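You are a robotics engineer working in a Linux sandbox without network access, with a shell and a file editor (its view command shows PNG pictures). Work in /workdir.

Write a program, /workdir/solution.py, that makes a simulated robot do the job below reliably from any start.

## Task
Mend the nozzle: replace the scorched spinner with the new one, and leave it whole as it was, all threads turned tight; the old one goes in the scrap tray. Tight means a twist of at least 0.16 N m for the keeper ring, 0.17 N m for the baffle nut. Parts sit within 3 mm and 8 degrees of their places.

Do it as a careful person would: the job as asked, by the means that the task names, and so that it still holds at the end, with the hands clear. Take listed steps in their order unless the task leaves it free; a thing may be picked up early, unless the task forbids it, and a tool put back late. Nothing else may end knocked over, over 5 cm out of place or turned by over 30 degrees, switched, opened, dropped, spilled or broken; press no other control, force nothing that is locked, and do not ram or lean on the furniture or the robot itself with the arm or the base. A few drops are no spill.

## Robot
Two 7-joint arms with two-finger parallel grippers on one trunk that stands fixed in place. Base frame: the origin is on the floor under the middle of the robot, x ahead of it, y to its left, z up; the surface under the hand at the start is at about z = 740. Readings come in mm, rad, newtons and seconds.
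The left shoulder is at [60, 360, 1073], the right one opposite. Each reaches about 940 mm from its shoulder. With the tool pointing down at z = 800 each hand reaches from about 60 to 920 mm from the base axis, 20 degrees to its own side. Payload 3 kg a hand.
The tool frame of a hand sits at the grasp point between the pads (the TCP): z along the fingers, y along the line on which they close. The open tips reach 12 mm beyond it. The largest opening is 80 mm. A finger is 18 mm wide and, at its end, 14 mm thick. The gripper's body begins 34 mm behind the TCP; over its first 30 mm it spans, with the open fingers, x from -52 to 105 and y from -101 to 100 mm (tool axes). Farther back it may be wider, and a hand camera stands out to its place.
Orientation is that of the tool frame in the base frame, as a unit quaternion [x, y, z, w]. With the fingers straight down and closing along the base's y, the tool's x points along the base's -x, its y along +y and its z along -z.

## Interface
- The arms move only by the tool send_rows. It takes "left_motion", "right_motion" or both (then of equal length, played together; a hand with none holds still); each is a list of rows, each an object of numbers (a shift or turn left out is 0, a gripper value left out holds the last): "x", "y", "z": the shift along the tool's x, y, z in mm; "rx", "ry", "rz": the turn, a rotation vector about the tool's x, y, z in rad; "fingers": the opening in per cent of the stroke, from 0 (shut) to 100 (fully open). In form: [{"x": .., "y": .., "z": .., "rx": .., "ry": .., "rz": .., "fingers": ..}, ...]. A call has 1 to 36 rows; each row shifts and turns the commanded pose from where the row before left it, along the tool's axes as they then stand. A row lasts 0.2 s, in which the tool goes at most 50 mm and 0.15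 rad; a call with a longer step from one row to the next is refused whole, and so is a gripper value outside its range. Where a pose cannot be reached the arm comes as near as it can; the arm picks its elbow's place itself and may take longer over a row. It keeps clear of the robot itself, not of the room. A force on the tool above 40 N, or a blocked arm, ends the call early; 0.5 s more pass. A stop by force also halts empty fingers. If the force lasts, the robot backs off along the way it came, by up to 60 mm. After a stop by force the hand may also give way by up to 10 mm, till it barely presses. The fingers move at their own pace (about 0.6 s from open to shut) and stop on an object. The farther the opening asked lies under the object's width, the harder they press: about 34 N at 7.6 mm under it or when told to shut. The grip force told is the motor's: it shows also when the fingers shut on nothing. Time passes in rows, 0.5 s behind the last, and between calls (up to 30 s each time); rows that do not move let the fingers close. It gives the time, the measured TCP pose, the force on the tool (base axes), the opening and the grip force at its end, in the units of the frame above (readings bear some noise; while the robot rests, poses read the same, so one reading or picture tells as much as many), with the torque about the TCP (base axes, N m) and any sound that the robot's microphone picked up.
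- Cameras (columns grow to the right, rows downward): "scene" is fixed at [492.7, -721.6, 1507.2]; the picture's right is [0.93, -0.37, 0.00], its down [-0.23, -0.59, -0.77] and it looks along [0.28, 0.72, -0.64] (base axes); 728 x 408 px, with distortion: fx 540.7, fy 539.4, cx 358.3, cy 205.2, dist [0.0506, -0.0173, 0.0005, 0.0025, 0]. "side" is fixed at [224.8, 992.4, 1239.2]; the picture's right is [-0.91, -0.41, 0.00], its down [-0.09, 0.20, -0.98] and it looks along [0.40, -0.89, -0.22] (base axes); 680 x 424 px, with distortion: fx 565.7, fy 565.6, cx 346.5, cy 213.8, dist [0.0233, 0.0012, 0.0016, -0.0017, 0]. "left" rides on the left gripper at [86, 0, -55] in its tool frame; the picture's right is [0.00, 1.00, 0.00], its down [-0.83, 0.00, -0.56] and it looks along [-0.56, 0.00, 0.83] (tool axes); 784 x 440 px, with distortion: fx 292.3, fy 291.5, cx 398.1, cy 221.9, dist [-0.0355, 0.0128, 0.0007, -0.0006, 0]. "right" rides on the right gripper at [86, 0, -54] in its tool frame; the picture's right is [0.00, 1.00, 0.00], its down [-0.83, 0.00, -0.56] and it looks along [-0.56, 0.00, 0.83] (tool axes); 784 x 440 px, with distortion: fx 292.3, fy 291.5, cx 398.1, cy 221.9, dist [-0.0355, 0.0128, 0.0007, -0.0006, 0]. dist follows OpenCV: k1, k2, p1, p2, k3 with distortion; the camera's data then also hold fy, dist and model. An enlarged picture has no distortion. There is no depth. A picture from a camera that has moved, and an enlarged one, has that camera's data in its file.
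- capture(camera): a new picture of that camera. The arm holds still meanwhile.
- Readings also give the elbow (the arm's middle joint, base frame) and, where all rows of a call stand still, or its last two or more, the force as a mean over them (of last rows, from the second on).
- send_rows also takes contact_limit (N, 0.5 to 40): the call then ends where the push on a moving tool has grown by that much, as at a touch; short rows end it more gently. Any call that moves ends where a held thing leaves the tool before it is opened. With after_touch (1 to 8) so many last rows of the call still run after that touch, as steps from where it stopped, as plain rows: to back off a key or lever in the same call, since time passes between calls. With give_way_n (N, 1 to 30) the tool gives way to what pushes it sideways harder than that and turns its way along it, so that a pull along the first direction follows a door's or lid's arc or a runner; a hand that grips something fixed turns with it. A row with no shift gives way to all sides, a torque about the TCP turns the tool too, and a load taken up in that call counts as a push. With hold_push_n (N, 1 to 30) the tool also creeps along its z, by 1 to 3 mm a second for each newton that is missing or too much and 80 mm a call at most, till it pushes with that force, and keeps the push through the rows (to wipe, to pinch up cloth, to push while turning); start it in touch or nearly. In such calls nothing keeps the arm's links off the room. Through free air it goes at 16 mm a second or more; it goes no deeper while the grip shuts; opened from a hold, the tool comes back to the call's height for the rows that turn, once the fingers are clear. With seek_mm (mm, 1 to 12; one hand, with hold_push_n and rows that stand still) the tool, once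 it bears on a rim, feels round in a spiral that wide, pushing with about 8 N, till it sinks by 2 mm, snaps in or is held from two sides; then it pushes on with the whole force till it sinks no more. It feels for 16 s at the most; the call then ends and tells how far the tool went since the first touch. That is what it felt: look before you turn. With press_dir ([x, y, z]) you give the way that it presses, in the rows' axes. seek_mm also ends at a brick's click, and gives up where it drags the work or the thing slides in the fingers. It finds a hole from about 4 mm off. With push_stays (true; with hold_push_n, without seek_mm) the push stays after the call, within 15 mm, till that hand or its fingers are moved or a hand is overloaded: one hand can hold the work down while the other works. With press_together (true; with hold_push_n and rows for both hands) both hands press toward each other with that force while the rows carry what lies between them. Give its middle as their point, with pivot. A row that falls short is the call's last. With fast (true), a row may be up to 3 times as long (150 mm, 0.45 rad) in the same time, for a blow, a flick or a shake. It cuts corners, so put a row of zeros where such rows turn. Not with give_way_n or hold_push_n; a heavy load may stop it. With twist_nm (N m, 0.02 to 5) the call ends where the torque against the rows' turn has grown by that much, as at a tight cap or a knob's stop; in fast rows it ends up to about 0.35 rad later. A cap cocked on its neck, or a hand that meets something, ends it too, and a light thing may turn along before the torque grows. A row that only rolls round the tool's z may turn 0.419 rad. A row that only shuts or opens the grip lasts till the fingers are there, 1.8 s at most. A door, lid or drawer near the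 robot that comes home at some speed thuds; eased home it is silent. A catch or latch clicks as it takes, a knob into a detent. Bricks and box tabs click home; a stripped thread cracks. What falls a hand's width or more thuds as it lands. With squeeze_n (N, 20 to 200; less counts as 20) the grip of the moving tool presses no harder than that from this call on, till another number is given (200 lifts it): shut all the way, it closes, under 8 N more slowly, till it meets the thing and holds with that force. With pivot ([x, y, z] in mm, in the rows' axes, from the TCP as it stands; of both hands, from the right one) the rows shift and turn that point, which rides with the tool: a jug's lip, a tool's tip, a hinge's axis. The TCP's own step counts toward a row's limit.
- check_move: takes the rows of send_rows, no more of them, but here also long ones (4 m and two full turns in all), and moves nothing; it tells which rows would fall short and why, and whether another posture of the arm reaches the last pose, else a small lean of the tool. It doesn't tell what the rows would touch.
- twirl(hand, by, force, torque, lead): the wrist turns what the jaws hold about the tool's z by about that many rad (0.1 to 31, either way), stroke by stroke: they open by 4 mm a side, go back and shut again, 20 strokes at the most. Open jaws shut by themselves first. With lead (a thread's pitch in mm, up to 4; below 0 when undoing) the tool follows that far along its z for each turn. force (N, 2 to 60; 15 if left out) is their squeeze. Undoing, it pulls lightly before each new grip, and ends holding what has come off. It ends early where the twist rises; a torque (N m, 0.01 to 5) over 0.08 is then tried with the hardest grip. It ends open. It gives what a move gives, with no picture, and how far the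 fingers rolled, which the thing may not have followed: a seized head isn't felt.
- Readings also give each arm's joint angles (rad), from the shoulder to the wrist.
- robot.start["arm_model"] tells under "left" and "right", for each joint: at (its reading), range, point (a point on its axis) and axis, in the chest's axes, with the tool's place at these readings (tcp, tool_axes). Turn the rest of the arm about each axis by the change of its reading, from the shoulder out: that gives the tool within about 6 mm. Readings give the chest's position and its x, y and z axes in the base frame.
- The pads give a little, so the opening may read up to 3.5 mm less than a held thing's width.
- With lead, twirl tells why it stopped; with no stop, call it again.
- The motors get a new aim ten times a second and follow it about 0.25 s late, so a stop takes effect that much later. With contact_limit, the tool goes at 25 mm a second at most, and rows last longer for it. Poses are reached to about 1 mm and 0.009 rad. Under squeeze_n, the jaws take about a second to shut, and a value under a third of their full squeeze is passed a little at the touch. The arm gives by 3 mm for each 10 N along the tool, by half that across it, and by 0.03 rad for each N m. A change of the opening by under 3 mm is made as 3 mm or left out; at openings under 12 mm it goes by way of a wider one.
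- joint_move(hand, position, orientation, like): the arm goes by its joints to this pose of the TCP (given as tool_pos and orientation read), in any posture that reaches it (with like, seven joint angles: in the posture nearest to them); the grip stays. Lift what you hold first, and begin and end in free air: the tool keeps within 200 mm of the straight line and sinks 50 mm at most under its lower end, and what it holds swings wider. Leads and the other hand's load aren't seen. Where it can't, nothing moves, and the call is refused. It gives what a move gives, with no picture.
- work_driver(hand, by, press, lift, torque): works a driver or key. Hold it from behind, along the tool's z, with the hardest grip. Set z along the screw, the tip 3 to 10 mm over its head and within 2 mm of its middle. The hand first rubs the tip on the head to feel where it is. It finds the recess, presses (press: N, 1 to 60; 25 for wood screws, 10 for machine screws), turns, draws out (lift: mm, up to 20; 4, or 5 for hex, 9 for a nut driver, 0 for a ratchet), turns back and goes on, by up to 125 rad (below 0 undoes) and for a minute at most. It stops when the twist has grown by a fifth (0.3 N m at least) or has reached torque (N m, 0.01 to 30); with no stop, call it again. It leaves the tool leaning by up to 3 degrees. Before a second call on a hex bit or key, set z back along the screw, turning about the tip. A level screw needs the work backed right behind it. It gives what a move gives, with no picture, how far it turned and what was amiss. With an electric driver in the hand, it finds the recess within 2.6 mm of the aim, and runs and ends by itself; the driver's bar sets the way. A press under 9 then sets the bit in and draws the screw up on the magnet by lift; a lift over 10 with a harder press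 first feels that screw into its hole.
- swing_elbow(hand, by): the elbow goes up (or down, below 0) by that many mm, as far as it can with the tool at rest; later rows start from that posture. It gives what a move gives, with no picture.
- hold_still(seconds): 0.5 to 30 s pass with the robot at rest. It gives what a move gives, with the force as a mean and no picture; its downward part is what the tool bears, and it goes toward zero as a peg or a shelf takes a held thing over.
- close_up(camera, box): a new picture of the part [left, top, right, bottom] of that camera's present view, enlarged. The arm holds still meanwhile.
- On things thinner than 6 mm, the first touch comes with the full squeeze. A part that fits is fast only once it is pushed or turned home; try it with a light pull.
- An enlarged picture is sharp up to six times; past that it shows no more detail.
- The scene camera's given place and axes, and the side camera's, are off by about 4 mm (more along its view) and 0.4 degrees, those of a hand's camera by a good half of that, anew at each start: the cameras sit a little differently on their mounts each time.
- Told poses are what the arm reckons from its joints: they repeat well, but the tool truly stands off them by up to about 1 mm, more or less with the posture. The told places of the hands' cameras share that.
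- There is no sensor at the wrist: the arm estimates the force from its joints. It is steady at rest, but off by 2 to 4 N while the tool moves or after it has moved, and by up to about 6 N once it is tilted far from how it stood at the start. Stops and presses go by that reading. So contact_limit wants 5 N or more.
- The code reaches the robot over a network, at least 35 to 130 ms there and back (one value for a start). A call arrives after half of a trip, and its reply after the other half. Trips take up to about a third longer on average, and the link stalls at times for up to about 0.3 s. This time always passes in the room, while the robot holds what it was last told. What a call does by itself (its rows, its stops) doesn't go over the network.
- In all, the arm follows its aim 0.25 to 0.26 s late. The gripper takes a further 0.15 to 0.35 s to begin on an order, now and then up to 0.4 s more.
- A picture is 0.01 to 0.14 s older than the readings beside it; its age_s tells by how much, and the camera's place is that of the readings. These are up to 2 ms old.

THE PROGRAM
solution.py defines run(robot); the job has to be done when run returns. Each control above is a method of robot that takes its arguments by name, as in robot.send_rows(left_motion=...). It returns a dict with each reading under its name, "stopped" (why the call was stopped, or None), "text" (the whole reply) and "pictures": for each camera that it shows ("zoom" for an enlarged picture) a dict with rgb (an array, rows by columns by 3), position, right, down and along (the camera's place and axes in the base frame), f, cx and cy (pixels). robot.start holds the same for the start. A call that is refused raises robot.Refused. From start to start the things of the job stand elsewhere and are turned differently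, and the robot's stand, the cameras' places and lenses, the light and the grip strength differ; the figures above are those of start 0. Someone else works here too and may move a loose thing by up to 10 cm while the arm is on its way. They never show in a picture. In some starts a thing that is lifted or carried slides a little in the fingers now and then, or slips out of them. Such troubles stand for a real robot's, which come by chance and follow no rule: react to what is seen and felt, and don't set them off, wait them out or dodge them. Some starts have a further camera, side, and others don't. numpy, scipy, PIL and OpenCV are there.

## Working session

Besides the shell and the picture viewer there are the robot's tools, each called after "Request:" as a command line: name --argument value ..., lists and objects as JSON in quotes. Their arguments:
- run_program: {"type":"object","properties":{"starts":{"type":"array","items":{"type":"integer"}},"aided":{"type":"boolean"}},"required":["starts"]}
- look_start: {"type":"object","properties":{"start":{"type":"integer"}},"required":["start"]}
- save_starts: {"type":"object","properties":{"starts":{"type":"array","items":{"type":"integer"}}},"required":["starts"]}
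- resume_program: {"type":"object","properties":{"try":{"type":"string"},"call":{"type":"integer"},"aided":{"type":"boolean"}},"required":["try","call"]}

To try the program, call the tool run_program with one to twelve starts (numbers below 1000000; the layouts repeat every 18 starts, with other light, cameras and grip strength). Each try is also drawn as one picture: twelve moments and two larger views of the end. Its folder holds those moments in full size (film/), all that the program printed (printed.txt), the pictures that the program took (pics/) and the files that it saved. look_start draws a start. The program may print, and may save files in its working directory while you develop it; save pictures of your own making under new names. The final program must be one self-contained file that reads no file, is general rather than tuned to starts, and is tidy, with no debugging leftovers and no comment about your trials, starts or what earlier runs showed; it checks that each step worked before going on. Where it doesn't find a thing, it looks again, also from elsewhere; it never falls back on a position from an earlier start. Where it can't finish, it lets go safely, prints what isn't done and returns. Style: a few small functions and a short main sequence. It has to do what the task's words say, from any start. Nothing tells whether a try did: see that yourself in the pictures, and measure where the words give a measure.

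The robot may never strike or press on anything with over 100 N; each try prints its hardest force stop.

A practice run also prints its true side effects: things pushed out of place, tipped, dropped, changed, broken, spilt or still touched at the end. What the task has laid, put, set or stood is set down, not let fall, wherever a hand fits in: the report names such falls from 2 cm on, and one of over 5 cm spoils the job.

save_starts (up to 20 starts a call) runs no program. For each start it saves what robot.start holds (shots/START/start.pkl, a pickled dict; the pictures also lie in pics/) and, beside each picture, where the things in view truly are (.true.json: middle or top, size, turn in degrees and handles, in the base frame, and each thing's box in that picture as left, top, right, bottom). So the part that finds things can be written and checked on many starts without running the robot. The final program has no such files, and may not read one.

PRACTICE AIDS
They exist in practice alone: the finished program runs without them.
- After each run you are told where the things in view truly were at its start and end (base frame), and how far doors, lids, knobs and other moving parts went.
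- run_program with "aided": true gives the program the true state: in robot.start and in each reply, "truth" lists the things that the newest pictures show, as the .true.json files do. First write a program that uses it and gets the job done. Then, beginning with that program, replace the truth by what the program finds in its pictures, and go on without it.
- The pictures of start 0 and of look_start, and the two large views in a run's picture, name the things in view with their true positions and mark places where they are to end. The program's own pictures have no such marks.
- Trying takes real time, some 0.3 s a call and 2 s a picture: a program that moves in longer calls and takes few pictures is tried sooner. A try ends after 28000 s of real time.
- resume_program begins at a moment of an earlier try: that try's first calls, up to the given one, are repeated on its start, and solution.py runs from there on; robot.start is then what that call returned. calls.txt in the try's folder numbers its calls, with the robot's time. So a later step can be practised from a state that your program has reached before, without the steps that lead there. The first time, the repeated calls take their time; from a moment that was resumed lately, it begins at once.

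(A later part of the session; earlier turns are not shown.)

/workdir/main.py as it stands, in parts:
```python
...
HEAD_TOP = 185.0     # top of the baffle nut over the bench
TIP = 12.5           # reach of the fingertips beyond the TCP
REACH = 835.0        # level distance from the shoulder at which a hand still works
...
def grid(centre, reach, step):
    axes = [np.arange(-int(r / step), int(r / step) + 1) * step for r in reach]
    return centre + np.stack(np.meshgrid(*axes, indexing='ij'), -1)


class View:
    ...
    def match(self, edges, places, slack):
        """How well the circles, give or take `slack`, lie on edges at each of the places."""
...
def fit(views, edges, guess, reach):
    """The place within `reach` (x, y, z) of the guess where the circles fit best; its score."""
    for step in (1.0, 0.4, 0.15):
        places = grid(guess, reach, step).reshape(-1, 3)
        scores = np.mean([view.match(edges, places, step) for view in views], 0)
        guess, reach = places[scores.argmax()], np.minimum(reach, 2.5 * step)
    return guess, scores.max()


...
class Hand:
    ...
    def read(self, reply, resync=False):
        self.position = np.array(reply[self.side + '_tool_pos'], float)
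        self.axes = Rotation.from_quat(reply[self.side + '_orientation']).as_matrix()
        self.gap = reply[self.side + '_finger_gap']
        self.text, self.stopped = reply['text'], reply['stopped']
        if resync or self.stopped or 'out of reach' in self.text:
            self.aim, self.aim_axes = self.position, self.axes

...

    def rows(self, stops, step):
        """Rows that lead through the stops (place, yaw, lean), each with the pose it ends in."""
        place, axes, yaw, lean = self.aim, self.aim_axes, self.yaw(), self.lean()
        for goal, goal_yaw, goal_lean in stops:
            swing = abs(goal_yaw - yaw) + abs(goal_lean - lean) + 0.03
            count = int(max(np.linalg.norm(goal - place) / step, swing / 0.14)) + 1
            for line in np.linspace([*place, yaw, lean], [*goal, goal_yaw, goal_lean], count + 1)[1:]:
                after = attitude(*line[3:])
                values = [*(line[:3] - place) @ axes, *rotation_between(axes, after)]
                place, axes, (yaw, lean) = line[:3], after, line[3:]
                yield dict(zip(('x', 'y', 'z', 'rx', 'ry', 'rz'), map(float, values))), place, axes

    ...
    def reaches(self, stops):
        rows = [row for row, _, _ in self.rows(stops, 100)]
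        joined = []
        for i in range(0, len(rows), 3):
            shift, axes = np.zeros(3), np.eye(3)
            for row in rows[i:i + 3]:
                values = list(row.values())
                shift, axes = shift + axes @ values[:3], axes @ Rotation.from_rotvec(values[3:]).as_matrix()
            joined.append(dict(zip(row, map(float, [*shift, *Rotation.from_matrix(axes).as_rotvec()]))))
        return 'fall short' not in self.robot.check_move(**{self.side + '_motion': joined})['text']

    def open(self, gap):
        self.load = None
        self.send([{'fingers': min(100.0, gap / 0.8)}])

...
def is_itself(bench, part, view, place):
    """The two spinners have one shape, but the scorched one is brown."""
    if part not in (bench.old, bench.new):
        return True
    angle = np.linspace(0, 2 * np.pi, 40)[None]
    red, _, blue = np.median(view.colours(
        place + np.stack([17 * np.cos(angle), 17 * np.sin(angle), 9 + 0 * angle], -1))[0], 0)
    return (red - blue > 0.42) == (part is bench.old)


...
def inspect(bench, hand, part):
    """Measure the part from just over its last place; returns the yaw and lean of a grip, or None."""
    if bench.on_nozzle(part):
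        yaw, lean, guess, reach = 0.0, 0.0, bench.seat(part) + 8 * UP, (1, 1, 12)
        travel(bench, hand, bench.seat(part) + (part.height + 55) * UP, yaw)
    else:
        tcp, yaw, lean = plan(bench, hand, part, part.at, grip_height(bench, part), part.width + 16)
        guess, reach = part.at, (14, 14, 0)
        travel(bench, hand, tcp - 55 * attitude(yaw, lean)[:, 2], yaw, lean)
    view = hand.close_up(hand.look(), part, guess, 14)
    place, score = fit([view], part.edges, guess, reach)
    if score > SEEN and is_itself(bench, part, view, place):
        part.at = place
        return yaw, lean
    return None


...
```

Request:
run_program --starts '[1]' --aided true

```text
start 1: the program ran to its end; ended at 1066 s after 315 calls; force stops 0; side effects: none; picture: runs/017_start1/film.png
truly, at the start (base frame, mm): spinner middle [618.0, -155.0, 748.0], turned 56.0 degrees; baffle disc middle [660.0, -40.0, 909.0], turned -20.0 degrees; keeper ring middle [660.0, -40.0, 897.0], turned -20.0 degrees; baffle nut middle [660.0, -40.0, 919.0], turned -20.0 degrees; rubber bumper middle [660.0, -40.0, 883.0], turned -20.0 degrees; scrap top [549.0, 99.0, 744.0], turned -51.0 degrees; scrap tray middle [549.0, 99.0, 755.0], turned -51.0 degrees
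truly, at the end (base frame, mm): spinner middle [660.0, -40.0, 888.0], turned 124.0 degrees; baffle disc middle [660.0, -40.0, 909.0], turned -20.0 degrees; keeper ring middle [660.0, -40.0, 897.0], turned -58.0 degrees; baffle nut middle [660.0, -40.0, 919.0], turned 85.0 degrees; rubber bumper middle [660.0, -40.0, 883.0], turned -24.0 degrees; scorched spinner middle [550.0, 103.0, 752.0], turned -11.0 degrees; scrap top [549.0, 101.0, 744.0], turned -51.0 degrees
-0.8] gap 9.2 
 insert rubber bumper #291
    #292 1035s send_ right=10 [492.2, -123.9, 998.8] yaw 0.45 lean 0.01 F [-0.2, 0.2, -1.2] gap 9.2 
    #293 1037s send_ right=5 [661.0, -15.1, 999.7] yaw 0.00 lean -0.00 F [0.6, 0.9, -0.4] gap 9.1 
    #294 1038s send_ right=1 [660.8, -15.7, 999.1] yaw 0.00 lean -0.00 F [0.1, -0.6, -0.3] gap 9.1 
  FIT32 insert rubber bumper [660.36 -39.5  946.25] score 0.49 d_guess [-0.25  1.2   1.85] err [-0.64  0.5   0.25] tilt 2 yaw -18.0
    #297 1039s send_ right=3 [660.8, -16.6, 984.9] yaw 0.00 lean -0.00 F [0.0, 1.2, -0.9] gap 9.1 
    #298 1044s send_ right=24 conta=6 [660.7, -16.2, 940.1] yaw 0.00 lean -0.00 F [-1.0, 1.6, -0.9] gap 9.1 
    #299 1046s send_ right=1 [660.7, -16.3, 939.9] yaw 0.00 lean -0.00 F [-0.4, 1.0, -0.9] gap 21.1 
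put_on rubber bumper #299
    #300 1046s send_ right=1 [660.2, -16.6, 956.0] yaw 0.00 lean -0.00 F [0.4, -0.2, -1.4] gap 21.1 
    #301 1047s send_ right=1 [660.4, -40.5, 964.7] yaw -0.00 lean 0.00 F [-0.2, -0.1, -0.9] gap 21.1 
    #302 1048s send_ right=1 [660.5, -40.8, 964.6] yaw -0.00 lean 0.00 F [-0.7, -0.6, -0.7] gap 21.1 
  FIT33 inspect rubber bumper [660.15 -40.4  856.5 ] score 0.78 d_guess [ 0.15  0.   -6.7 ] err [ 0.15 -0.4  -0.5 ] tilt 0 yaw -24.0
 grasp rubber bumper #304
    #305 1050s send_ right=1 [660.5, -40.7, 964.7] yaw -0.00 lean 0.00 F [-0.7, -0.7, -0.6] gap 74.5 
    #306 1052s send_ right=5 conta=10 [660.1, -40.2, 922.4] yaw -0.00 lean 0.00 F [-0.6, 0.8, -0.2] gap 74.5 
    #307 1054s send_ right=7 conta=8 [660.5, -40.0, 897.0] yaw -0.00 lean 0.00 F [-0.2, 1.3, -0.4] gap 74.5 
    #308 1056s send_ right=1 squee=200 [660.5, -40.0, 897.2] yaw -0.00 lean 0.00 F [-0.3, 1.3, -0.5] gap 58.6 
 press_home rubber bumper #308
    #309 1059s send_ right=14 conta=24 [660.1, -40.3, 895.9] yaw -0.00 lean -0.00 F [0.5, 1.3, 1.0] gap 58.6 >> heard: snap / stopped in row 14 (right hand): touch
    #310 1060s send_ right=1 [660.1, -40.3, 895.8] yaw -0.00 lean -0.00 F [0.3, 1.4, 0.6] gap 79.6 
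put_on rubber bumper #310
    #311 1062s send_ right=4 [660.1, -40.4, 963.6] yaw -0.00 lean -0.00 F [-0.1, 0.3, -1.4] gap 79.6 
  FIT34 inspect rubber bumper [660.   -40.15 855.75] score 0.77 d_guess [ 0.    0.25 -7.45] err [ 0.   -0.15 -0.25] tilt 0 yaw -24.0
    #314 1065s send_ right=13 [400.6, -470.4, 1089.7] yaw 0.00 lean -0.00 F [1.1, 1.2, -0.3] gap 79.6 
    #315 1066s send_ right=1 [400.6, -470.9, 1089.8] yaw -0.00 lean 0.00 F [1.1, 1.1, -0.6] gap 79.6 
END sim 1066 s, real 385 s, cpu 8
```

```bash
cd /workdir && cut -c1-230 runs/017_start1/printed.txt | sed -e 's/send_ //' -e 's/ lean -\?0.0[01]//' | head -210
```

```text
find_nozzle baffle nut #0
 search rubber bumper #0
    #1 2s left_=9 [399.9, 470.2, 1090.1] yaw -0.00 F [1.0, 0.0, 0.8] gap 80.0 
    #2 3s left_=1 [400.3, 470.1, 1090.2] yaw -0.00 F [1.1, -0.2, 1.4] gap 80.0 
    #3 4s right=3 [559.8, -129.8, 1079.9] yaw -0.00 lean 0.15 F [-0.3, 1.0, -0.4] gap 80.0 
    #4 5s right=1 [559.8, -130.2, 1079.8] yaw -0.00 lean 0.15 F [1.0, 0.8, 0.0] gap 80.0 
  FIT1 search rubber bumper [659.35 -41.4  855.8 ] score 0.79 d_guess [ 1.35  0.6  -0.2 ] err [-0.65 -1.4  -0.2 ] tilt 0 yaw -20.0
  FIT2 search rubber bumper [659.2 -41.4 856. ] score 0.79 d_guess [-0.15  0.    0.  ] err [-0.8 -1.4  0. ] tilt 0 yaw -20.0
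    #7 8s right=5 [659.3, -41.6, 985.5] yaw -0.00 F [0.3, -0.4, -0.9] gap 80.0 
    #8 8s right=1 [659.3, -41.7, 985.5] yaw -0.00 F [-0.2, -0.1, -0.6] gap 80.0 
    #11 11s right=8 conta=10 [659.9, -41.9, 946.4] yaw -0.00 F [0.0, -1.2, -1.5] gap 80.0 
  FIT3 find_nozzle rubber bumper [660.75 -41.55 854.7 ] score 0.75 d_guess [ 1.55 -0.15 -1.3 ] err [ 0.75 -1.55 -1.3 ] tilt 0 yaw -20.0
    #14 12s right=1 [659.9, -41.9, 946.8] yaw 0.00 F [1.5, -1.3, -0.1] gap 0.0 
    #15 15s right=12 conta=6 [660.0, -41.7, 936.7] yaw 0.00 F [0.1, 0.0, 0.5] gap 0.0 >> stopped in row 11 (right hand): touch
    #16 18s right=12 [661.1, -41.3, 985.3] yaw 1.58 F [-0.7, 0.7, 0.8] gap 0.0 
    #17 20s right=1 [661.5, -41.1, 984.2] yaw 1.57 F [0.0, 0.6, -0.4] gap 44.7 
    #19 23s right=12 conta=10 [660.9, -40.9, 926.4] yaw 1.57 F [1.1, 0.1, -0.4] gap 44.7 
    #20 24s right=1 squee=200 [660.0, -41.1, 926.7] yaw 1.57 F [-2.7, -0.9, 0.5] gap 23.6 
    #21 25s right=1 [660.0, -41.1, 926.8] yaw 1.57 F [1.4, 0.6, -0.5] gap 44.7 
    #22 26s right=1 [661.7, -41.2, 952.2] yaw 1.57 F [1.0, 0.0, -0.8] gap 44.7 
    #23 29s right=12 [659.9, -41.7, 983.8] yaw -0.01 F [0.8, 0.2, -1.1] gap 44.7 
    #24 30s right=1 [660.1, -41.4, 984.2] yaw -0.00 F [-0.1, 0.2, 0.6] gap 44.7 
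    #26 33s right=12 conta=10 [660.2, -41.3, 928.1] yaw -0.00 F [0.3, 0.4, 0.1] gap 44.7 
    #27 34s right=1 squee=200 [660.2, -40.4, 928.4] yaw -0.00 F [1.0, 3.7, -0.3] gap 23.6 
    #28 36s right=1 [660.4, -41.4, 928.5] yaw 0.00 F [0.5, 0.5, -0.4] gap 44.7 
    #29 36s right=1 [660.2, -41.4, 952.9] yaw 0.00 F [0.4, 0.5, -0.5] gap 44.7 
 NOZZLE [660.  -40.4 739.2] handle 250.00000000000003 shift [ 0.75  1.15 -0.5 ] tray (array([548.61, 100.14, 744.  ]), np.float64(2.256525886133211))
take_off rubber bumper #29
    #30 37s right=1 [660.1, -40.6, 964.1] yaw -0.00 F [0.6, 0.0, -0.6] gap 44.7 
  FIT4 inspect rubber bumper [659.85 -40.15 855.1 ] score 0.73 d_guess [-0.15  0.25 -8.1 ] err [-0.15 -0.15 -0.9 ] tilt 0 yaw -20.0
 grasp rubber bumper #32
    #33 39s right=1 [660.0, -40.5, 964.2] yaw -0.00 F [0.5, 0.0, -0.4] gap 73.7 
    #34 41s right=5 conta=10 [660.0, -40.4, 921.5] yaw 0.00 F [0.9, 0.6, -1.1] gap 73.7 
    #35 43s right=7 conta=8 [659.9, -40.2, 896.5] yaw -0.00 F [1.5, 0.0, 0.4] gap 73.7 
    #36 44s right=1 squee=200 [659.9, -40.3, 896.6] yaw -0.00 F [1.7, 0.3, 0.5] gap 58.6 
 lift rubber bumper #36
    #37 49s right=18 conta=30 [659.8, -40.6, 986.2] yaw -0.00 F [-0.6, -0.2, -2.4] gap 58.6 >> heard: pop
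 park rubber bumper #37
 plan rubber bumper #37
  plan (array([ 502. , -146. ,  780.7]), np.float64(0.4499999999999986), 0.0)
    #39 50s right=5 [501.6, -146.1, 984.9] yaw 0.44 F [-0.6, 0.6, -0.8] gap 58.6 
    #40 58s right=36 conta=10 [502.1, -145.3, 806.2] yaw 0.46 F [1.1, -0.7, -0.3] gap 58.6 
    #41 59s right=2 conta=10 [501.9, -146.2, 795.7] yaw 0.46 F [1.6, 0.2, -1.8] gap 58.6 
    #42 62s right=13 conta=6 [502.4, -146.0, 780.6] yaw 0.46 F [0.3, 0.2, -1.1] gap 58.6 >> stopped in row 10 (right hand): touch
    #43 63s right=1 [502.4, -146.0, 780.6] yaw 0.45 F [0.4, 0.5, -1.4] gap 70.6 
    #44 64s right=4 [501.7, -145.9, 810.5] yaw 0.45 F [-0.2, 0.8, 0.2] gap 70.6 
take_off rubber bumper #44
 plan rubber bumper #44
  plan (array([ 502.49, -145.96,  794.2 ]), np.float64(0.4499999999999986), 0.0)
    #46 65s right=2 [502.0, -145.4, 849.2] yaw 0.45 F [0.4, 0.6, -1.9] gap 70.6 
  FIT5 inspect rubber bumper [ 502.09 -145.56  739.2 ] score 0.97 d_guess [-0.4  0.4  0. ] err [ 0.09  0.44 -0.8 ] tilt 0 yaw 6.0
take_off baffle nut #48
    #49 67s right=6 [502.0, -145.6, 956.9] yaw 0.45 F [0.6, 0.9, -1.9] gap 70.6 
    #50 69s right=5 [660.0, -40.0, 979.6] yaw 0.00 F [-0.6, 1.3, 0.1] gap 70.6 
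    #51 70s right=1 [659.8, -40.3, 979.2] yaw 0.01 F [0.4, 0.1, -0.5] gap 70.6 
  FIT6 inspect baffle nut [660.4  -40.15 911.8 ] score 0.79 d_guess [ 0.4   0.25 -8.4 ] err [ 0.4  -0.15 -1.2 ] tilt 0 yaw -20.0
 grasp baffle nut #53
    #54 71s right=1 [659.7, -40.1, 979.1] yaw 0.00 F [0.7, -0.2, -0.9] gap 39.6 
    #55 73s right=3 conta=10 [659.6, -40.4, 951.5] yaw 0.00 F [1.1, 0.2, -0.9] gap 39.6 
    #56 74s right=7 conta=8 [659.7, -39.9, 926.4] yaw -0.00 F [-0.5, 0.5, -0.5] gap 39.6 
    #57 76s right=1 squee=200 [659.7, -40.1, 926.5] yaw -0.00 F [-0.9, -0.6, -0.4] gap 23.6 
 lift baffle nut #57
    #58 149s twirl force=30 by=-31 lead=-1.0 [659.8, -40.7, 929.6] yaw -2.09 F [0.0, 0.9, -1.0] gap 37.7 >> fingers rolled: -16.773 / strokes: 7
    #59 224s twirl force=30 by=-31 lead=-1.0 [660.1, -40.0, 933.0] yaw -2.09 F [1.0, 0.2, -1.2] gap 37.7 >> fingers rolled: -15.708 / strokes: 6
    #60 256s twirl force=30 by=-31 lead=-1.0 [660.1, -40.2, 938.7] yaw -2.09 F [-0.1, 0.7, -1.1] gap 23.6 >> fingers rolled: -6.283 / strokes: 3 / stopped: it has come off its thread and is still held
    #61 258s right=5 conta=30 [660.1, -40.7, 958.6] yaw -2.09 F [0.1, -0.3, -1.5] gap 23.5 
 park baffle nut #61
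 plan baffle nut #61
  plan (array([ 658. , -262. ,  753.9]), np.float64(0.1499999999999988), 0.0)
    #63 264s right=30 [658.7, -261.9, 959.2] yaw 0.16 F [0.6, 1.5, -1.9] gap 23.5 
    #64 272s right=36 conta=10 [659.3, -262.1, 779.5] yaw 0.15 F [-0.4, 0.5, -0.5] gap 23.5 
    #65 273s right=2 conta=10 [658.7, -262.1, 769.2] yaw 0.15 F [0.9, 0.2, 0.1] gap 23.5 
    #66 275s right=13 conta=6 [658.9, -261.7, 755.0] yaw 0.15 F [0.5, 0.8, 0.7] gap 23.5 >> stopped in row 9 (right hand): touch
    #67 276s right=1 [658.9, -261.7, 755.0] yaw 0.15 F [0.4, 0.7, 0.8] gap 35.5 
    #68 278s right=4 [658.4, -262.3, 784.3] yaw 0.15 F [1.1, 0.7, -1.3] gap 35.5 
take_off baffle nut #68
 plan baffle nut #68
  plan (array([ 659.2 , -261.66,  754.2 ]), np.float64(0.1499999999999988), 0.0)
    #70 279s right=2 [658.9, -262.2, 808.4] yaw 0.14 F [0.1, 0.7, -1.1] gap 35.5 
  FIT7 inspect baffle nut [ 659.2  -261.51  739.2 ] score 0.84 d_guess [0.   0.15 0.  ] err [ 0.2  -0.51 -0.8 ] tilt 0 yaw 173.0
take_off baffle disc #72
    #73 281s right=8 [659.9, -262.5, 957.3] yaw 0.14 F [0.7, -0.2, -1.0] gap 35.5 
    #74 283s right=6 [659.8, -40.8, 968.1] yaw 0.01 F [0.1, 0.2, -0.3] gap 35.5 
    #75 284s right=1 [659.8, -40.0, 968.2] yaw -0.00 F [-0.6, -0.2, 0.8] gap 35.5 
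  FIT8 inspect baffle disc [660.05 -40.15 904.55] score 0.80 d_guess [ 0.05  0.25 -7.65] err [ 0.05 -0.15 -0.45] tilt 0 yaw -20.0
 grasp baffle disc #77
    #78 285s right=1 [659.8, -40.1, 968.1] yaw -0.00 F [-0.5, -0.2, 0.8] gap 49.5 
    #79 287s right=3 conta=10 [660.5, -40.8, 942.8] yaw -0.00 F [2.0, 2.4, 0.1] gap 49.5 
    #80 288s right=7 conta=8 [659.8, -40.4, 919.2] yaw -0.00 F [0.6, 1.4, -0.1] gap 49.5 
    #81 290s right=1 squee=200 [659.7, -40.6, 919.0] yaw -0.00 F [0.1, 1.0, -0.4] gap 33.7 
 lift baffle disc #81
    #82 292s right=8 conta=30 [660.3, -40.7, 959.0] yaw -0.00 F [2.0, 1.4, -1.5] gap 33.7 
 park baffle disc #82
 plan baffle disc #82
  plan (array([ 564.  , -266.  ,  753.65]), np.float64(-1.1102230246251565e-15), 0.0)
    #84 294s right=7 [563.6, -266.4, 959.7] yaw -0.00 F [0.0, 1.6, -1.2] gap 33.7 
    #85 302s right=36 conta=10 [564.6, -266.1, 779.9] yaw -0.00 F [0.1, 1.0, -1.0] gap 33.7 
    #86 303s right=2 conta=10 [564.3, -266.2, 769.5] yaw -0.00 F [-0.5, 0.4, 0.5] gap 33.7 
    #87 306s right=13 conta=6 [565.2, -266.2, 754.0] yaw 0.00 F [0.2, 0.6, 0.5] gap 33.7 >> stopped in row 10 (right hand): touch
    #88 307s right=1 [564.8, -266.3, 754.2] yaw -0.00 F [-0.5, 0.3, 1.4] gap 45.6 
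    #89 308s right=4 [564.4, -266.5, 783.8] yaw -0.00 F [-0.1, 1.3, -0.7] gap 45.6 
take_off baffle disc #89
 plan baffle disc #89
  plan (array([ 565.5, -266.2,  753.2]), np.float64(-1.1102230246251565e-15), 0.0)
    #91 309s right=2 [564.4, -266.0, 808.2] yaw -0.00 F [-0.8, 1.1, -1.2] gap 45.6 
  FIT9 inspect baffle disc [ 565.25 -266.05  739.2 ] score 0.85 d_guess [-0.25  0.15  0.  ] err [ 0.25 -0.05 -0.8 ] tilt 0 yaw -20.0
take_off keeper ring #93
    #94 312s right=8 [565.2, -266.1, 957.0] yaw -0.00 F [-0.4, 1.6, -0.7] gap 45.6 
    #95 314s right=7 [660.9, -40.7, 959.6] yaw -0.00 F [1.3, 1.1, -0.1] gap 45.6 
    #96 314s right=1 [660.3, -40.6, 958.0] yaw -0.00 F [-0.6, 1.2, -0.4] gap 45.6 
  FIT10 inspect keeper ring [660.15 -40.4  888.75] score 0.74 d_guess [ 0.15  0.   -7.75] err [ 0.15 -0.4  -0.75] tilt 0 yaw -20.0
 grasp keeper ring #98
    #99 316s right=1 [660.3, -40.6, 958.1] yaw -0.00 F [-0.5, 1.2, -0.4] gap 52.7 
    #100 317s right=3 conta=10 [660.1, -40.4, 934.9] yaw -0.00 F [0.3, 0.9, -0.9] gap 52.7 
    #101 319s right=7 conta=8 [659.5, -40.0, 909.6] yaw -0.00 F [1.2, -0.6, 0.4] gap 52.7 
    #102 321s right=1 squee=200 [659.6, -40.2, 909.7] yaw -0.00 F [1.4, -0.9, 0.7] gap 37.5 
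 lift keeper ring #102
    #103 384s twirl force=30 by=-31 lead=-1.5 [659.9, -40.3, 912.9] yaw -2.08 F [-0.1, 0.3, -0.7] gap 57.6 >> fingers rolled: -13.631 / strokes: 6
    #104 471s twirl force=30 by=-31 lead=-1.5 [659.8, -40.0, 916.2] yaw -0.23 F [-0.1, 1.4, 0.3] gap 58.0 >> fingers rolled: -11.921 / strokes: 8
    #105 481s twirl force=30 by=-31 lead=-1.5 [660.5, -39.9, 922.0] yaw -1.98 F [0.6, 0.9, -1.0] gap 37.0 >> fingers rolled: -4.538 / strokes: 2 / stopped: it has come off its thread and is still held
    #106 483s right=9 conta=30 [660.8, -40.7, 965.5] yaw -1.98 F [0.0, 0.1, -0.9] gap 36.9 
 park keeper ring #106
 plan keeper ring #106
  plan (array([ 618.  , -348.  ,  760.15]), np.float64(-1.1102230246251565e-15), 0.0)
    #108 490s right=31 [618.3, -347.8, 965.9] yaw 0.01 F [1.0, 1.8, -1.2] gap 36.9 
    #109 498s right=36 conta=10 [619.0, -347.6, 785.5] yaw -0.01 F [0.9, 1.4, -0.5] gap 36.9 
    #110 499s right=2 conta=10 [618.7, -347.8, 775.3] yaw -0.01 F [0.6, 0.1, -0.9] gap 36.9 
    #111 501s right=13 conta=6 [619.1, -348.4, 762.3] yaw -0.01 F [0.0, 0.3, 0.6] gap 36.9 >> stopped in row 9 (right hand): touch
    #112 502s right=1 [619.1, -348.5, 762.3] yaw -0.01 F [0.3, 0.5, 0.3] gap 49.0 
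    #113 504s right=4 [618.5, -347.8, 792.9] yaw -0.01 F [0.8, 0.5, 0.3] gap 49.0 
take_off keeper ring #113
 plan keeper ring #113
  plan (array([ 619.5, -348.4,  760.2]), np.float64(-1.1102230246251565e-15), 0.0)
    #115 505s right=2 [619.3, -348.7, 814.5] yaw 0.00 F [0.1, 0.8, -0.7] gap 49.0 
  FIT11 inspect keeper ring [ 620.25 -348.4   739.2 ] score 0.91 d_guess [0.75 0.   0.  ] err [ 0.25 -0.4  -1.3 ] tilt 0 yaw -58.0
scrap scorched spinner #117
    #118 507s right=8 [619.9, -348.4, 956.6] yaw 0.00 F [1.4, -0.2, 0.0] gap 49.0 
    #119 510s right=8 [660.4, -39.6, 956.0] yaw -0.00 F [0.3, 0.7, 0.2] gap 49.0 
    #120 511s right=2 conta=10 [659.8, -40.3, 949.2] yaw -0.00 F [0.4, 1.3, -0.2] gap 49.0 
  FIT12 inspect scorched spinner [661.45 -40.55 877.45] score 0.60 d_guess [ 1.45 -0.15 -9.75] err [ 1.45 -0.55 -2.55] tilt 0 yaw -20.0
  COLOUR scorched spinner [4.55 4.36 3.99] r-b 0.55
 grasp scorched spinner #122
    #123 512s right=1 [659.9, -40.3, 949.3] yaw -0.00 F [0.4, 1.3, -0.2] gap 61.9 
    #124 514s right=4 conta=10 [660.3, -40.6, 916.8] yaw -0.00 F [0.0, -0.1, -0.1] gap 61.9 
    #125 516s right=7 conta=8 [659.9, -40.0, 891.2] yaw -0.00 F [0.7, 0.9, 0.1] gap 61.9 
    #126 517s right=1 squee=200 [659.9, -40.1, 891.7] yaw -0.00 F [1.6, 0.9, -0.8] gap 46.0 
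 lift scorched spinner #126
    #127 521s right=14 conta=30 [660.2, -40.5, 958.7] yaw -0.00 F [0.2, 0.6, -0.2] gap 46.0 
    #128 522s right=6 [483.4, 38.0, 958.9] yaw 0.75 F [0.9, 0.5, -0.6] gap 46.0 
    #129 523s right=1 [483.3, 38.0, 958.9] yaw 0.75 F [0.1, 0.4, -1.0] gap 46.0 
 plan scorched spinner #130
  plan (array([551.  , 100.45, 757.45]), np.float64(0.1499999999999988), 0.0)
    #132 525s right=5 [550.3, 100.5, 958.5] yaw 0.15 F [0.4, 0.3, 0.0] gap 46.0 
    #133 533s right=36 conta=10 [549.9, 100.5, 782.2] yaw 0.16 F [1.4, 1.9, 0.2] gap 46.0 
    #134 534s right=2 conta=10 [550.3, 101.1, 772.3] yaw 0.16 F [0.6, 0.2, -2.2] gap 46.0 
    #135 536s right=13 conta=6 [549.8, 101.2, 755.8] yaw 0.16 F [1.7, -0.4, -0.5] gap 46.0 >> stopped in row 11 (right hand): touch
    #136 538s right=1 [549.7, 101.3, 755.8] yaw 0.16 F [1.5, -0.6, 0.0] gap 58.0 
    #137 539s right=4 [550.8, 100.2, 785.3] yaw 0.15 F [0.7, -1.0, 0.1] gap 58.0 
scrap scorched spinner #137
 plan scorched spinner #137
  plan (array([549.9 , 101.21, 757.7 ]), np.float64(0.1499999999999988), 0.0)
    #139 540s right=2 [550.0, 101.5, 812.9] yaw 0.15 F [0.6, 0.1, 0.0] gap 58.0 
  FIT13 inspect scorched spinner [549.9  102.76 743.2 ] score 0.93 d_guess [0.   1.55 0.  ] err [-0.1  -0.24 -0.8 ] tilt 0 yaw -11.0
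  COLOUR scorched spinner [4.24 3.98 3.69] r-b 0.55
put_on new spinner #141
 search new spinner #141
    #142 542s right=8 [550.5, 101.4, 957.2] yaw 0.15 F [0.5, 0.5, -1.2] gap 58.0 
    #143 544s right=7 [559.8, -131.1, 1079.4] yaw -0.00 lean 0.15 F [1.0, 2.0, -0.3] gap 58.0 
    #144 545s right=1 [560.7, -129.4, 1079.2] yaw -0.00 lean 0.15 F [0.5, 0.3, 0.6] gap 58.0 
  FIT14 search new spinner [ 616.9  -154.15  740.5 ] score 0.96 d_guess [-1.1  -0.15  1.3 ] err [-1.1   0.85  0.5 ] tilt 0 yaw 56.0
  COLOUR new spinner [5.4  5.38 5.27] r-b 0.13
  FIT15 search new spinner [ 617.3  -154.15  739.2 ] score 0.96 d_guess [0.4 0.  0. ] err [-0.7   0.85 -0.8 ] tilt 0 yaw 56.0
 plan new spinner #146
  plan (array([ 617.3 , -154.15,  756.56]), np.float64(-1.2000000000000004), 0.7)
    #148 549s right=13 [678.5, -311.3, 957.7] yaw -1.20 lean 0.70 F [1.9, 0.1, 0.7] gap 58.0 
    #149 557s right=36 conta=10 [637.8, -205.7, 821.9] yaw -1.20 lean 0.69 F [1.3, 0.6, -1.3] gap 58.0 
    #150 558s right=6 conta=10 [630.2, -187.5, 799.3] yaw -1.20 lean 0.70 F [1.6, 0.0, -0.7] gap 58.0 
  FIT16 inspect new spinner [ 617.9 -155.5  739.2] score 0.75 d_guess [ 0.6  -1.35  0.  ] err [-0.1 -0.5 -0.8] tilt 0 yaw 56.0
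  COLOUR new spinner [5.53 5.52 5.43] r-b 0.10
 grasp new spinner #152
    #153 560s right=1 [630.2, -187.7, 799.4] yaw -1.20 lean 0.70 F [0.4, 0.9, -1.1] gap 62.0 
    #154 562s right=3 conta=10 [624.4, -170.9, 776.5] yaw -1.20 lean 0.70 F [1.7, 1.2, -0.2] gap 62.0 
    #155 564s right=7 conta=8 [618.0, -155.6, 756.9] yaw -1.20 lean 0.70 F [2.0, 1.0, 0.2] gap 62.0 
    #156 565s right=1 squee=200 [618.1, -155.8, 756.4] yaw -1.20 lean 0.70 F [1.2, 1.1, -0.5] gap 45.6 
 lift new spinner #156
    #157 566s right=2 [623.1, -167.5, 772.2] yaw -1.20 lean 0.70 F [3.0, 0.9, -0.9] gap 45.6 
 park new spinner #157
 plan new spinner #157
  plan (array([ 488.  , -322.  ,  759.26]), np.float64(0.1499999999999988), 0.7)
    #159 570s right=13 [681.9, -316.9, 961.6] yaw -1.20 lean 0.70 F [1.1, 0.3, -0.3] gap 45.6 
    #160 572s right=10 [656.8, -297.0, 962.0] yaw 0.15 lean 0.70 F [2.5, 0.0, -0.4] gap 45.6 
    #161 580s right=36 conta=10 [541.8, -314.3, 823.7] yaw 0.15 lean 0.70 F [2.0, 0.4, -1.0] gap 45.6 
    #162 583s right=14 conta=10 [497.1, -321.5, 770.5] yaw 0.15 lean 0.70 F [3.7, -0.9, -0.6] gap 45.6 
    #163 586s right=13 conta=6 [485.2, -322.7, 756.8] yaw 0.15 lean 0.70 F [2.5, 1.5, 0.2] gap 45.6 >> stopped in row 12 (right hand): touch
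    #164 587s right=1 [485.2, -322.7, 756.8] yaw 0.15 lean 0.70 F [2.4, 1.5, -0.2] gap 57.8 
    #165 589s right=4 [504.8, -320.1, 779.4] yaw 0.15 lean 0.70 F [2.0, 1.2, -0.7] gap 57.8 
put_on new spinner #165
 plan new spinner #165
  plan (array([ 484.85, -322.75,  753.7 ]), np.float64(0.1499999999999988), 0.0)
    #167 592s right=12 [652.2, -297.6, 956.4] yaw 0.15 lean 0.70 F [2.0, 0.5, 0.4] gap 57.8 
    #168 594s right=6 [484.5, -323.3, 956.5] yaw 0.15 F [0.7, 0.6, -0.6] gap 57.8 
    #169 600s right=30 conta=10 [484.9, -323.1, 809.8] yaw 0.15 F [0.5, -0.6, 0.7] gap 57.8 
  FIT17 inspect new spinner [ 484.4 -322.6  739.2] score 0.97 d_guess [-0.45  0.15  0.  ] err [-0.6  0.4 -0.8] tilt 0 yaw 133.0
  COLOUR new spinner [4.96 4.91 4.77] r-b 0.19
 grasp new spinner #171
    #172 602s right=1 [484.8, -323.2, 809.6] yaw 0.15 F [0.4, -0.7, 0.8] gap 61.7 
    #173 603s right=4 conta=10 [484.2, -322.9, 779.7] yaw 0.15 F [0.2, 0.1, 0.7] gap 61.7 
    #174 605s right=7 conta=8 [484.2, -322.4, 754.4] yaw 0.15 F [0.0, 0.4, -0.2] gap 61.7 
    #175 607s right=1 squee=200 [484.2, -322.4, 754.5] yaw 0.15 F [0.7, 0.4, 0.6] gap 45.6 
 lift new spinner #175
```

```bash
cd /workdir && cut -c1-230 runs/017_start1/printed.txt | sed -e 's/send_ //' -e 's/ lean -\?0.0[01]//' | tail -n +211 | grep -v "right=[0-9]* \[" | head -150
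```

```text
 insert new spinner #176
  FIT18 insert new spinner [660.72 -40.85 945.35] score 0.63 d_guess [ 0.75 -0.15 -0.15] err [ 0.72 -0.85 -1.65] tilt 0 yaw 125.0
    #183 622s right=29 conta=6 [660.1, -40.3, 894.4] yaw -0.00 F [0.3, 2.0, 2.1] gap 45.6 
put_on new spinner #184
  FIT19 inspect new spinner [660.25 -41.15 879.1 ] score 0.65 d_guess [ 0.25 -0.75 -8.1 ] err [ 0.25 -0.15 -0.9 ] tilt 0 yaw 125.0
  COLOUR new spinner [5.02 4.8  4.65] r-b 0.37
put_on keeper ring #187
 plan keeper ring #187
  plan (array([ 620.25, -348.4 ,  760.2 ]), np.float64(-1.1102230246251565e-15), 0.0)
    #191 634s right=29 conta=10 [620.5, -348.4, 814.3] yaw -0.00 F [0.7, 0.5, -0.8] gap 57.8 
  FIT20 inspect keeper ring [ 620.4  -348.15  739.2 ] score 0.91 d_guess [0.15 0.25 0.  ] err [ 0.4  -0.15 -1.3 ] tilt 0 yaw -58.0
 grasp keeper ring #193
    #195 637s right=3 conta=10 [620.2, -348.4, 785.5] yaw 0.00 F [-1.0, 0.3, -0.3] gap 52.7 
    #196 639s right=7 conta=8 [620.6, -348.0, 759.8] yaw -0.00 F [0.4, 0.5, -0.3] gap 52.7 
    #197 641s right=1 squee=200 [620.6, -348.0, 759.9] yaw -0.00 F [0.4, 0.7, -0.3] gap 37.2 
 lift keeper ring #197
 insert keeper ring #198
  FIT21 insert keeper ring [660.35 -40.25 943.85] score 0.80 d_guess [-0.15 -0.15  0.15] err [ 0.35 -0.25 -0.65] tilt 0 yaw -57.0
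    #205 654s right=21 conta=6 [660.7, -40.2, 913.8] yaw 0.00 F [-1.1, -0.3, 0.5] gap 37.2 >> stopped in row 21 (right hand): touch
put_on keeper ring #206
  FIT22 inspect keeper ring [660.15 -40.4  893.35] score 0.72 d_guess [ 0.15  0.   -3.15] err [ 0.15 -0.4  -1.15] tilt 0 yaw -57.0
 grasp keeper ring #209
    #211 659s right=2 conta=10 [659.7, -40.9, 939.2] yaw -0.00 F [-0.9, 0.1, -0.4] gap 53.2 
    #212 661s right=7 conta=8 [659.9, -40.0, 914.4] yaw -0.00 F [0.4, -0.4, 0.0] gap 53.2 
    #213 663s right=1 squee=200 [659.8, -40.2, 914.2] yaw -0.00 F [1.1, -0.3, -0.1] gap 37.2 
 tighten keeper ring #213
    #214 728s twirl force=30 by=31 lead=1.5 torqu=0.35 [659.9, -40.3, 909.7] yaw -1.23 F [0.0, 1.4, -1.1] gap 57.3 >> fingers rolled: 16.93 / strokes: 6
    #216 755s twirl force=30 by=31 lead=1.5 torqu=0.35 [659.9, -40.2, 909.7] yaw 0.76 F [-0.2, 1.4, -0.2] gap 57.3 >> fingers rolled: 1.92 / strokes: 3 / stopped: the twist at the wrist rose to the torque asked for
    #218 769s twirl force=30 by=31 lead=1.5 torqu=0.35 [660.6, -40.0, 910.4] yaw 0.73 F [-1.1, 2.3, -0.7] gap 57.1 >> fingers rolled: 0.017 / strokes: 2 / stopped: the twist at the wrist rose to the torque asked for
put_on keeper ring #218
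  FIT23 inspect keeper ring [660.3  -40.55 888.45] score 0.69 d_guess [ 0.3  -0.15 -8.05] err [ 0.3  -0.55 -1.05] tilt 0 yaw -58.0
put_on baffle disc #223
 plan baffle disc #223
  plan (array([ 565.25, -266.05,  753.2 ]), np.float64(-1.1102230246251565e-15), 0.0)
    #226 782s right=30 conta=10 [567.0, -267.2, 809.4] yaw 0.00 F [0.5, 1.4, -1.2] gap 57.1 
  FIT24 inspect baffle disc [ 565.1 -266.2  739.2] score 0.89 d_guess [-0.15 -0.15  0.  ] err [ 0.1 -0.2 -0.8] tilt 0 yaw -20.0
 grasp baffle disc #228
    #230 785s right=4 conta=10 [565.5, -266.1, 779.0] yaw 0.00 F [-0.1, 1.6, 0.3] gap 50.0 
    #231 787s right=7 conta=8 [565.7, -266.2, 753.9] yaw 0.00 F [0.9, 1.0, 1.5] gap 50.0 
    #232 788s right=1 squee=200 [565.6, -266.3, 753.4] yaw 0.00 F [0.2, 0.4, 1.3] gap 33.7 
 lift baffle disc #232
 insert baffle disc #233
  FIT25 insert baffle disc [659.9  -40.7  944.25] score 0.86 d_guess [-0.3   0.    0.05] err [-0.1  -0.7  -0.75] tilt 0 yaw -20.0
    #240 802s right=16 conta=6 [661.4, -40.4, 918.4] yaw -0.00 F [-2.5, 0.2, 3.0] gap 33.7 
put_on baffle disc #241
  FIT26 inspect baffle disc [660.7  -40.25 904.35] score 0.78 d_guess [ 0.7   0.15 -7.85] err [ 0.7  -0.25 -0.65] tilt 0 yaw -20.0
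put_on baffle nut #244
 plan baffle nut #244
  plan (array([ 659.2 , -261.51,  754.2 ]), np.float64(0.1499999999999988), 0.0)
    #247 813s right=30 conta=10 [659.6, -261.2, 809.4] yaw 0.15 F [-0.4, -0.1, -0.2] gap 45.6 
  FIT27 inspect baffle nut [ 658.95 -261.51  739.2 ] score 0.85 d_guess [-0.25  0.    0.  ] err [-0.05 -0.51 -0.8 ] tilt 0 yaw 173.0
 grasp baffle nut #249
    #251 816s right=4 conta=10 [659.2, -261.6, 779.3] yaw 0.15 F [0.3, 0.9, 0.5] gap 39.7 
    #252 818s right=7 conta=8 [659.2, -261.7, 754.5] yaw 0.15 F [0.3, 0.1, 0.5] gap 39.7 
    #253 819s right=1 squee=200 [659.2, -261.7, 754.4] yaw 0.15 F [0.4, 0.1, 0.3] gap 23.5 
 lift baffle nut #253
 insert baffle nut #254
  FIT28 insert baffle nut [661.63 -40.   942.2 ] score 0.65 d_guess [ 1.75 -0.4  -1.4 ] err [ 1.63  0.   -1.8 ] tilt 0 yaw 165.0
    #261 829s right=9 conta=6 [659.9, -40.3, 933.2] yaw -0.00 F [-0.1, 0.3, -1.3] gap 23.5 >> stopped in row 9 (right hand): touch
put_on baffle nut #262
  FIT29 inspect baffle nut [662.1 -40.4 916.1] score 0.80 d_guess [ 2.1  0.  -4.1] err [ 2.1 -0.4 -2.9] tilt 0 yaw 165.0
 grasp baffle nut #265
    #267 835s right=3 conta=10 [659.3, -40.3, 957.7] yaw -0.00 F [-0.8, 0.8, -0.7] gap 39.5 
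    #268 837s right=7 conta=8 [660.0, -40.3, 931.7] yaw -0.00 F [-0.2, 0.8, 0.4] gap 39.5 
    #269 838s right=1 squee=200 [659.8, -40.3, 931.6] yaw -0.00 F [-1.1, 0.9, -0.3] gap 23.6 
 tighten baffle nut #269
    #270 901s twirl force=30 by=31 lead=1.0 torqu=0.35 [660.1, -40.2, 928.6] yaw -1.40 F [-0.8, 0.8, -0.5] gap 36.7 >> fingers rolled: 17.104 / strokes: 6
    #272 964s twirl force=30 by=31 lead=1.0 torqu=0.35 [660.0, -40.3, 927.7] yaw -1.76 F [-0.9, 1.6, -0.8] gap 37.6 >> fingers rolled: 16.057 / strokes: 6
    #274 1002s twirl force=30 by=31 lead=1.0 torqu=0.35 [659.6, -40.3, 925.9] yaw -0.30 F [0.9, 0.3, -0.5] gap 37.7 >> fingers rolled: 5.445 / strokes: 4 / stopped: the twist at the wrist rose to the torque asked for
    #276 1015s twirl force=30 by=31 lead=1.0 torqu=0.35 [661.0, -40.6, 927.2] yaw -0.38 F [-0.3, 1.5, 0.0] gap 37.7 >> fingers rolled: 0.035 / strokes: 2 / stopped: the twist at the wrist rose to the torque asked for
put_on baffle nut #276
  FIT30 inspect baffle nut [660.15 -40.4  912.05] score 0.78 d_guess [ 0.15  0.   -8.15] err [ 0.15 -0.4  -0.95] tilt 0 yaw 85.0
put_on rubber bumper #281
 plan rubber bumper #281
  plan (array([ 502.09, -145.56,  794.2 ]), np.float64(0.4499999999999986), 0.0)
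    #284 1025s right=22 conta=10 [502.5, -146.2, 849.1] yaw 0.45 F [-0.5, 1.0, -0.1] gap 37.7 
  FIT31 inspect rubber bumper [ 502.49 -145.56  739.2 ] score 0.97 d_guess [0.4 0.  0. ] err [ 0.49  0.44 -0.8 ] tilt 0 yaw 6.0
 grasp rubber bumper #286
    #288 1028s right=4 conta=10 [491.4, -123.9, 819.2] yaw 0.45 F [0.1, 0.0, -0.5] gap 24.8 
    #289 1030s right=7 conta=8 [492.0, -123.2, 793.8] yaw 0.45 F [-0.3, 0.0, -0.3] gap 24.8 
    #290 1032s right=1 squee=200 [491.9, -123.2, 793.9] yaw 0.45 F [-0.2, 0.7, 0.2] gap 9.2 
 lift rubber bumper #290
 insert rubber bumper #291
  FIT32 insert rubber bumper [660.36 -39.5  946.25] score 0.49 d_guess [-0.25  1.2   1.85] err [-0.64  0.5   0.25] tilt 2 yaw -18.0
    #298 1044s right=24 conta=6 [660.7, -16.2, 940.1] yaw 0.00 F [-1.0, 1.6, -0.9] gap 9.1 
put_on rubber bumper #299
  FIT33 inspect rubber bumper [660.15 -40.4  856.5 ] score 0.78 d_guess [ 0.15  0.   -6.7 ] err [ 0.15 -0.4  -0.5 ] tilt 0 yaw -24.0
 grasp rubber bumper #304
    #306 1052s right=5 conta=10 [660.1, -40.2, 922.4] yaw -0.00 F [-0.6, 0.8, -0.2] gap 74.5 
    #307 1054s right=7 conta=8 [660.5, -40.0, 897.0] yaw -0.00 F [-0.2, 1.3, -0.4] gap 74.5 
    #308 1056s right=1 squee=200 [660.5, -40.0, 897.2] yaw -0.00 F [-0.3, 1.3, -0.5] gap 58.6 
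 press_home rubber bumper #308
    #309 1059s right=14 conta=24 [660.1, -40.3, 895.9] yaw -0.00 F [0.5, 1.3, 1.0] gap 58.6 >> heard: snap / stopped in row 14 (right hand): touch
put_on rubber bumper #310
  FIT34 inspect rubber bumper [660.   -40.15 855.75] score 0.77 d_guess [ 0.    0.25 -7.45] err [ 0.   -0.15 -0.25] tilt 0 yaw -24.0
END sim 1066 s, real 385 s, cpu 8
```

View /workdir/runs/017_start1/film.png

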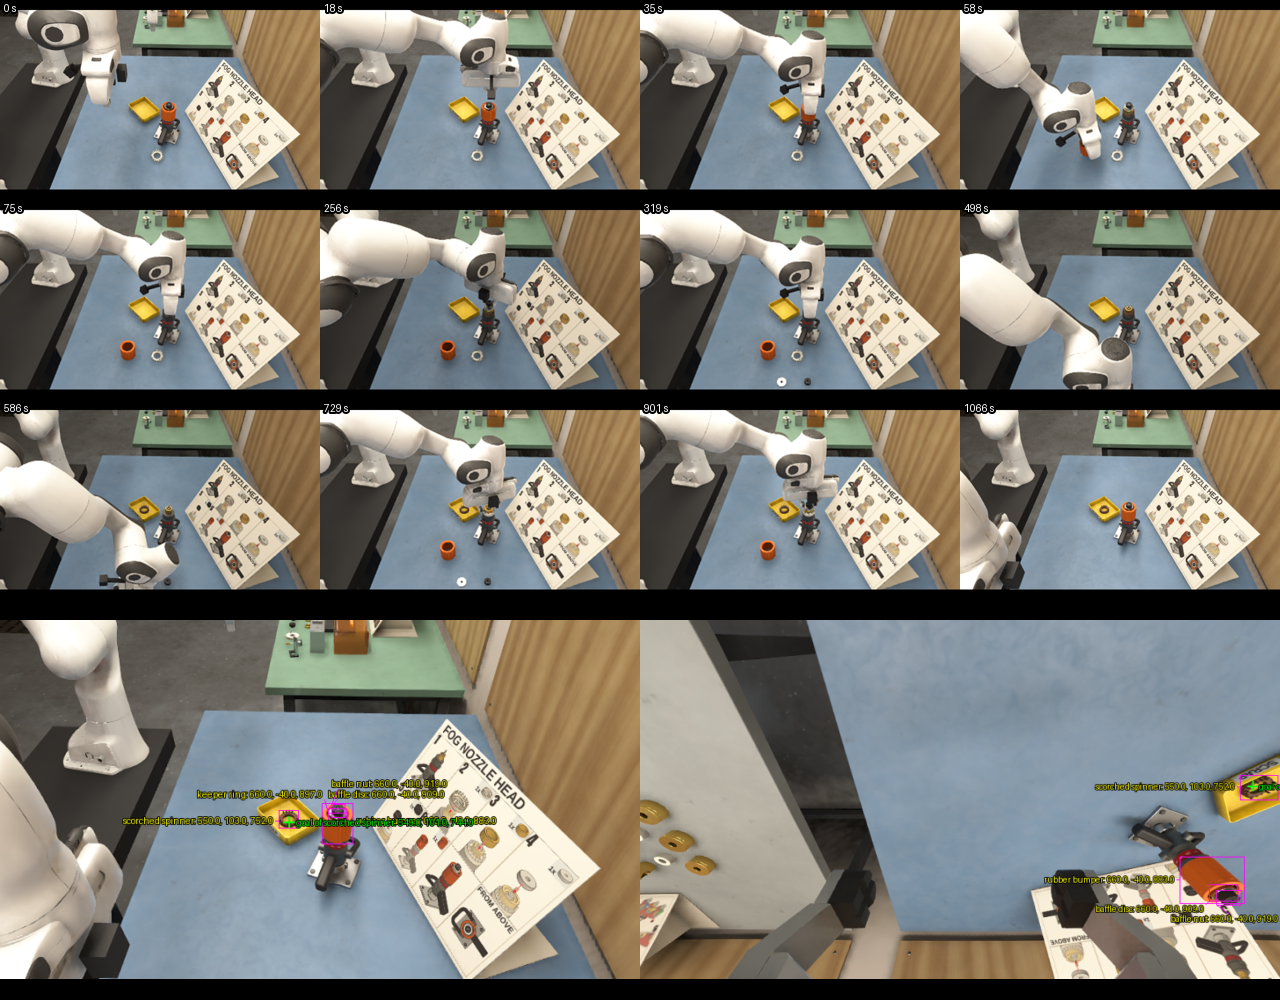

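```bash
cd /workdir && python3 - <<'EOF'
s=open('main.py').read()
def rep(a,b):
    global s
    assert s.count(a)==1,(s.count(a),a)
    s=s.replace(a,b)
rep('''    for step in (1.0, 0.4, 0.15):
        places = grid(guess, reach, step).reshape(-1, 3)
        scores = np.mean([view.match(edges, places, step) for view in views], 0)
        guess, reach = places[scores.argmax()], np.minimum(reach, 2.5 * step)
    return guess, scores.max()
''','''    best, near = np.asarray(guess), reach
    for step in (1.0, 0.4, 0.15):
        places = grid(best, near, step).reshape(-1, 3)
        places = places[(np.abs(places - guess) <= np.add(reach, 0.01)).all(1)]
        scores = np.mean([view.match(edges, places, step) for view in views], 0)
        best, near = places[scores.argmax()], np.minimum(reach, 2.5 * step)
    return best, scores.max()
''')
rep("(1, 1, 12)","(0.4, 0.6, 12)")
rep("TIP = 12.5 ","TIP = 12.0 ")
rep('''    if part not in (bench.old, bench.new):
        return True''','''    if part not in (bench.old, bench.new) or place[2] > bench.table + 100:
        return True''')
rep("def rows(self, stops, step):","def rows(self, stops, step, turn=0.14):")
rep("swing / 0.14","swing / turn")
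a=s.index("        rows = [row for row, _, _ in self.rows(stops, 100)]"); b=s.index("    def open(self, gap)")
s=s[:a]+'''        rows = [row for row, _, _ in self.rows(stops, 200, 0.5)]
        return 'fall short' not in self.robot.check_move(**{self.side + '_motion': rows})['text']

'''+s[b:]
open('main.py','w').write(s)
EOF
cat > show.sh <<'EOF'
#!/bin/bash
# brief log of a run
for d in "$@"; do echo "=== $d"; cut -c1-250 runs/$d*/printed.txt | sed -e 's/send_ //' -e 's/ lean -\?0.0[01]//' | grep -E "^[a-zA-Z]|NOZZLE|heard|left the|seek|reach|empty|search [a-z ]*#|40 N|blocked" | grep -v "heard: \(pop\|snap\)$" | tr '\n' ';' | sed -e 's/take_off /-/g; s/put_on /+/g; s/rubber //g; s/baffle //g; s/ ring//g; s/  */ /g'; echo; done
EOF
chmod +x show.sh; cat main.py debug.py > solution.py
```

```text
(no output)
```

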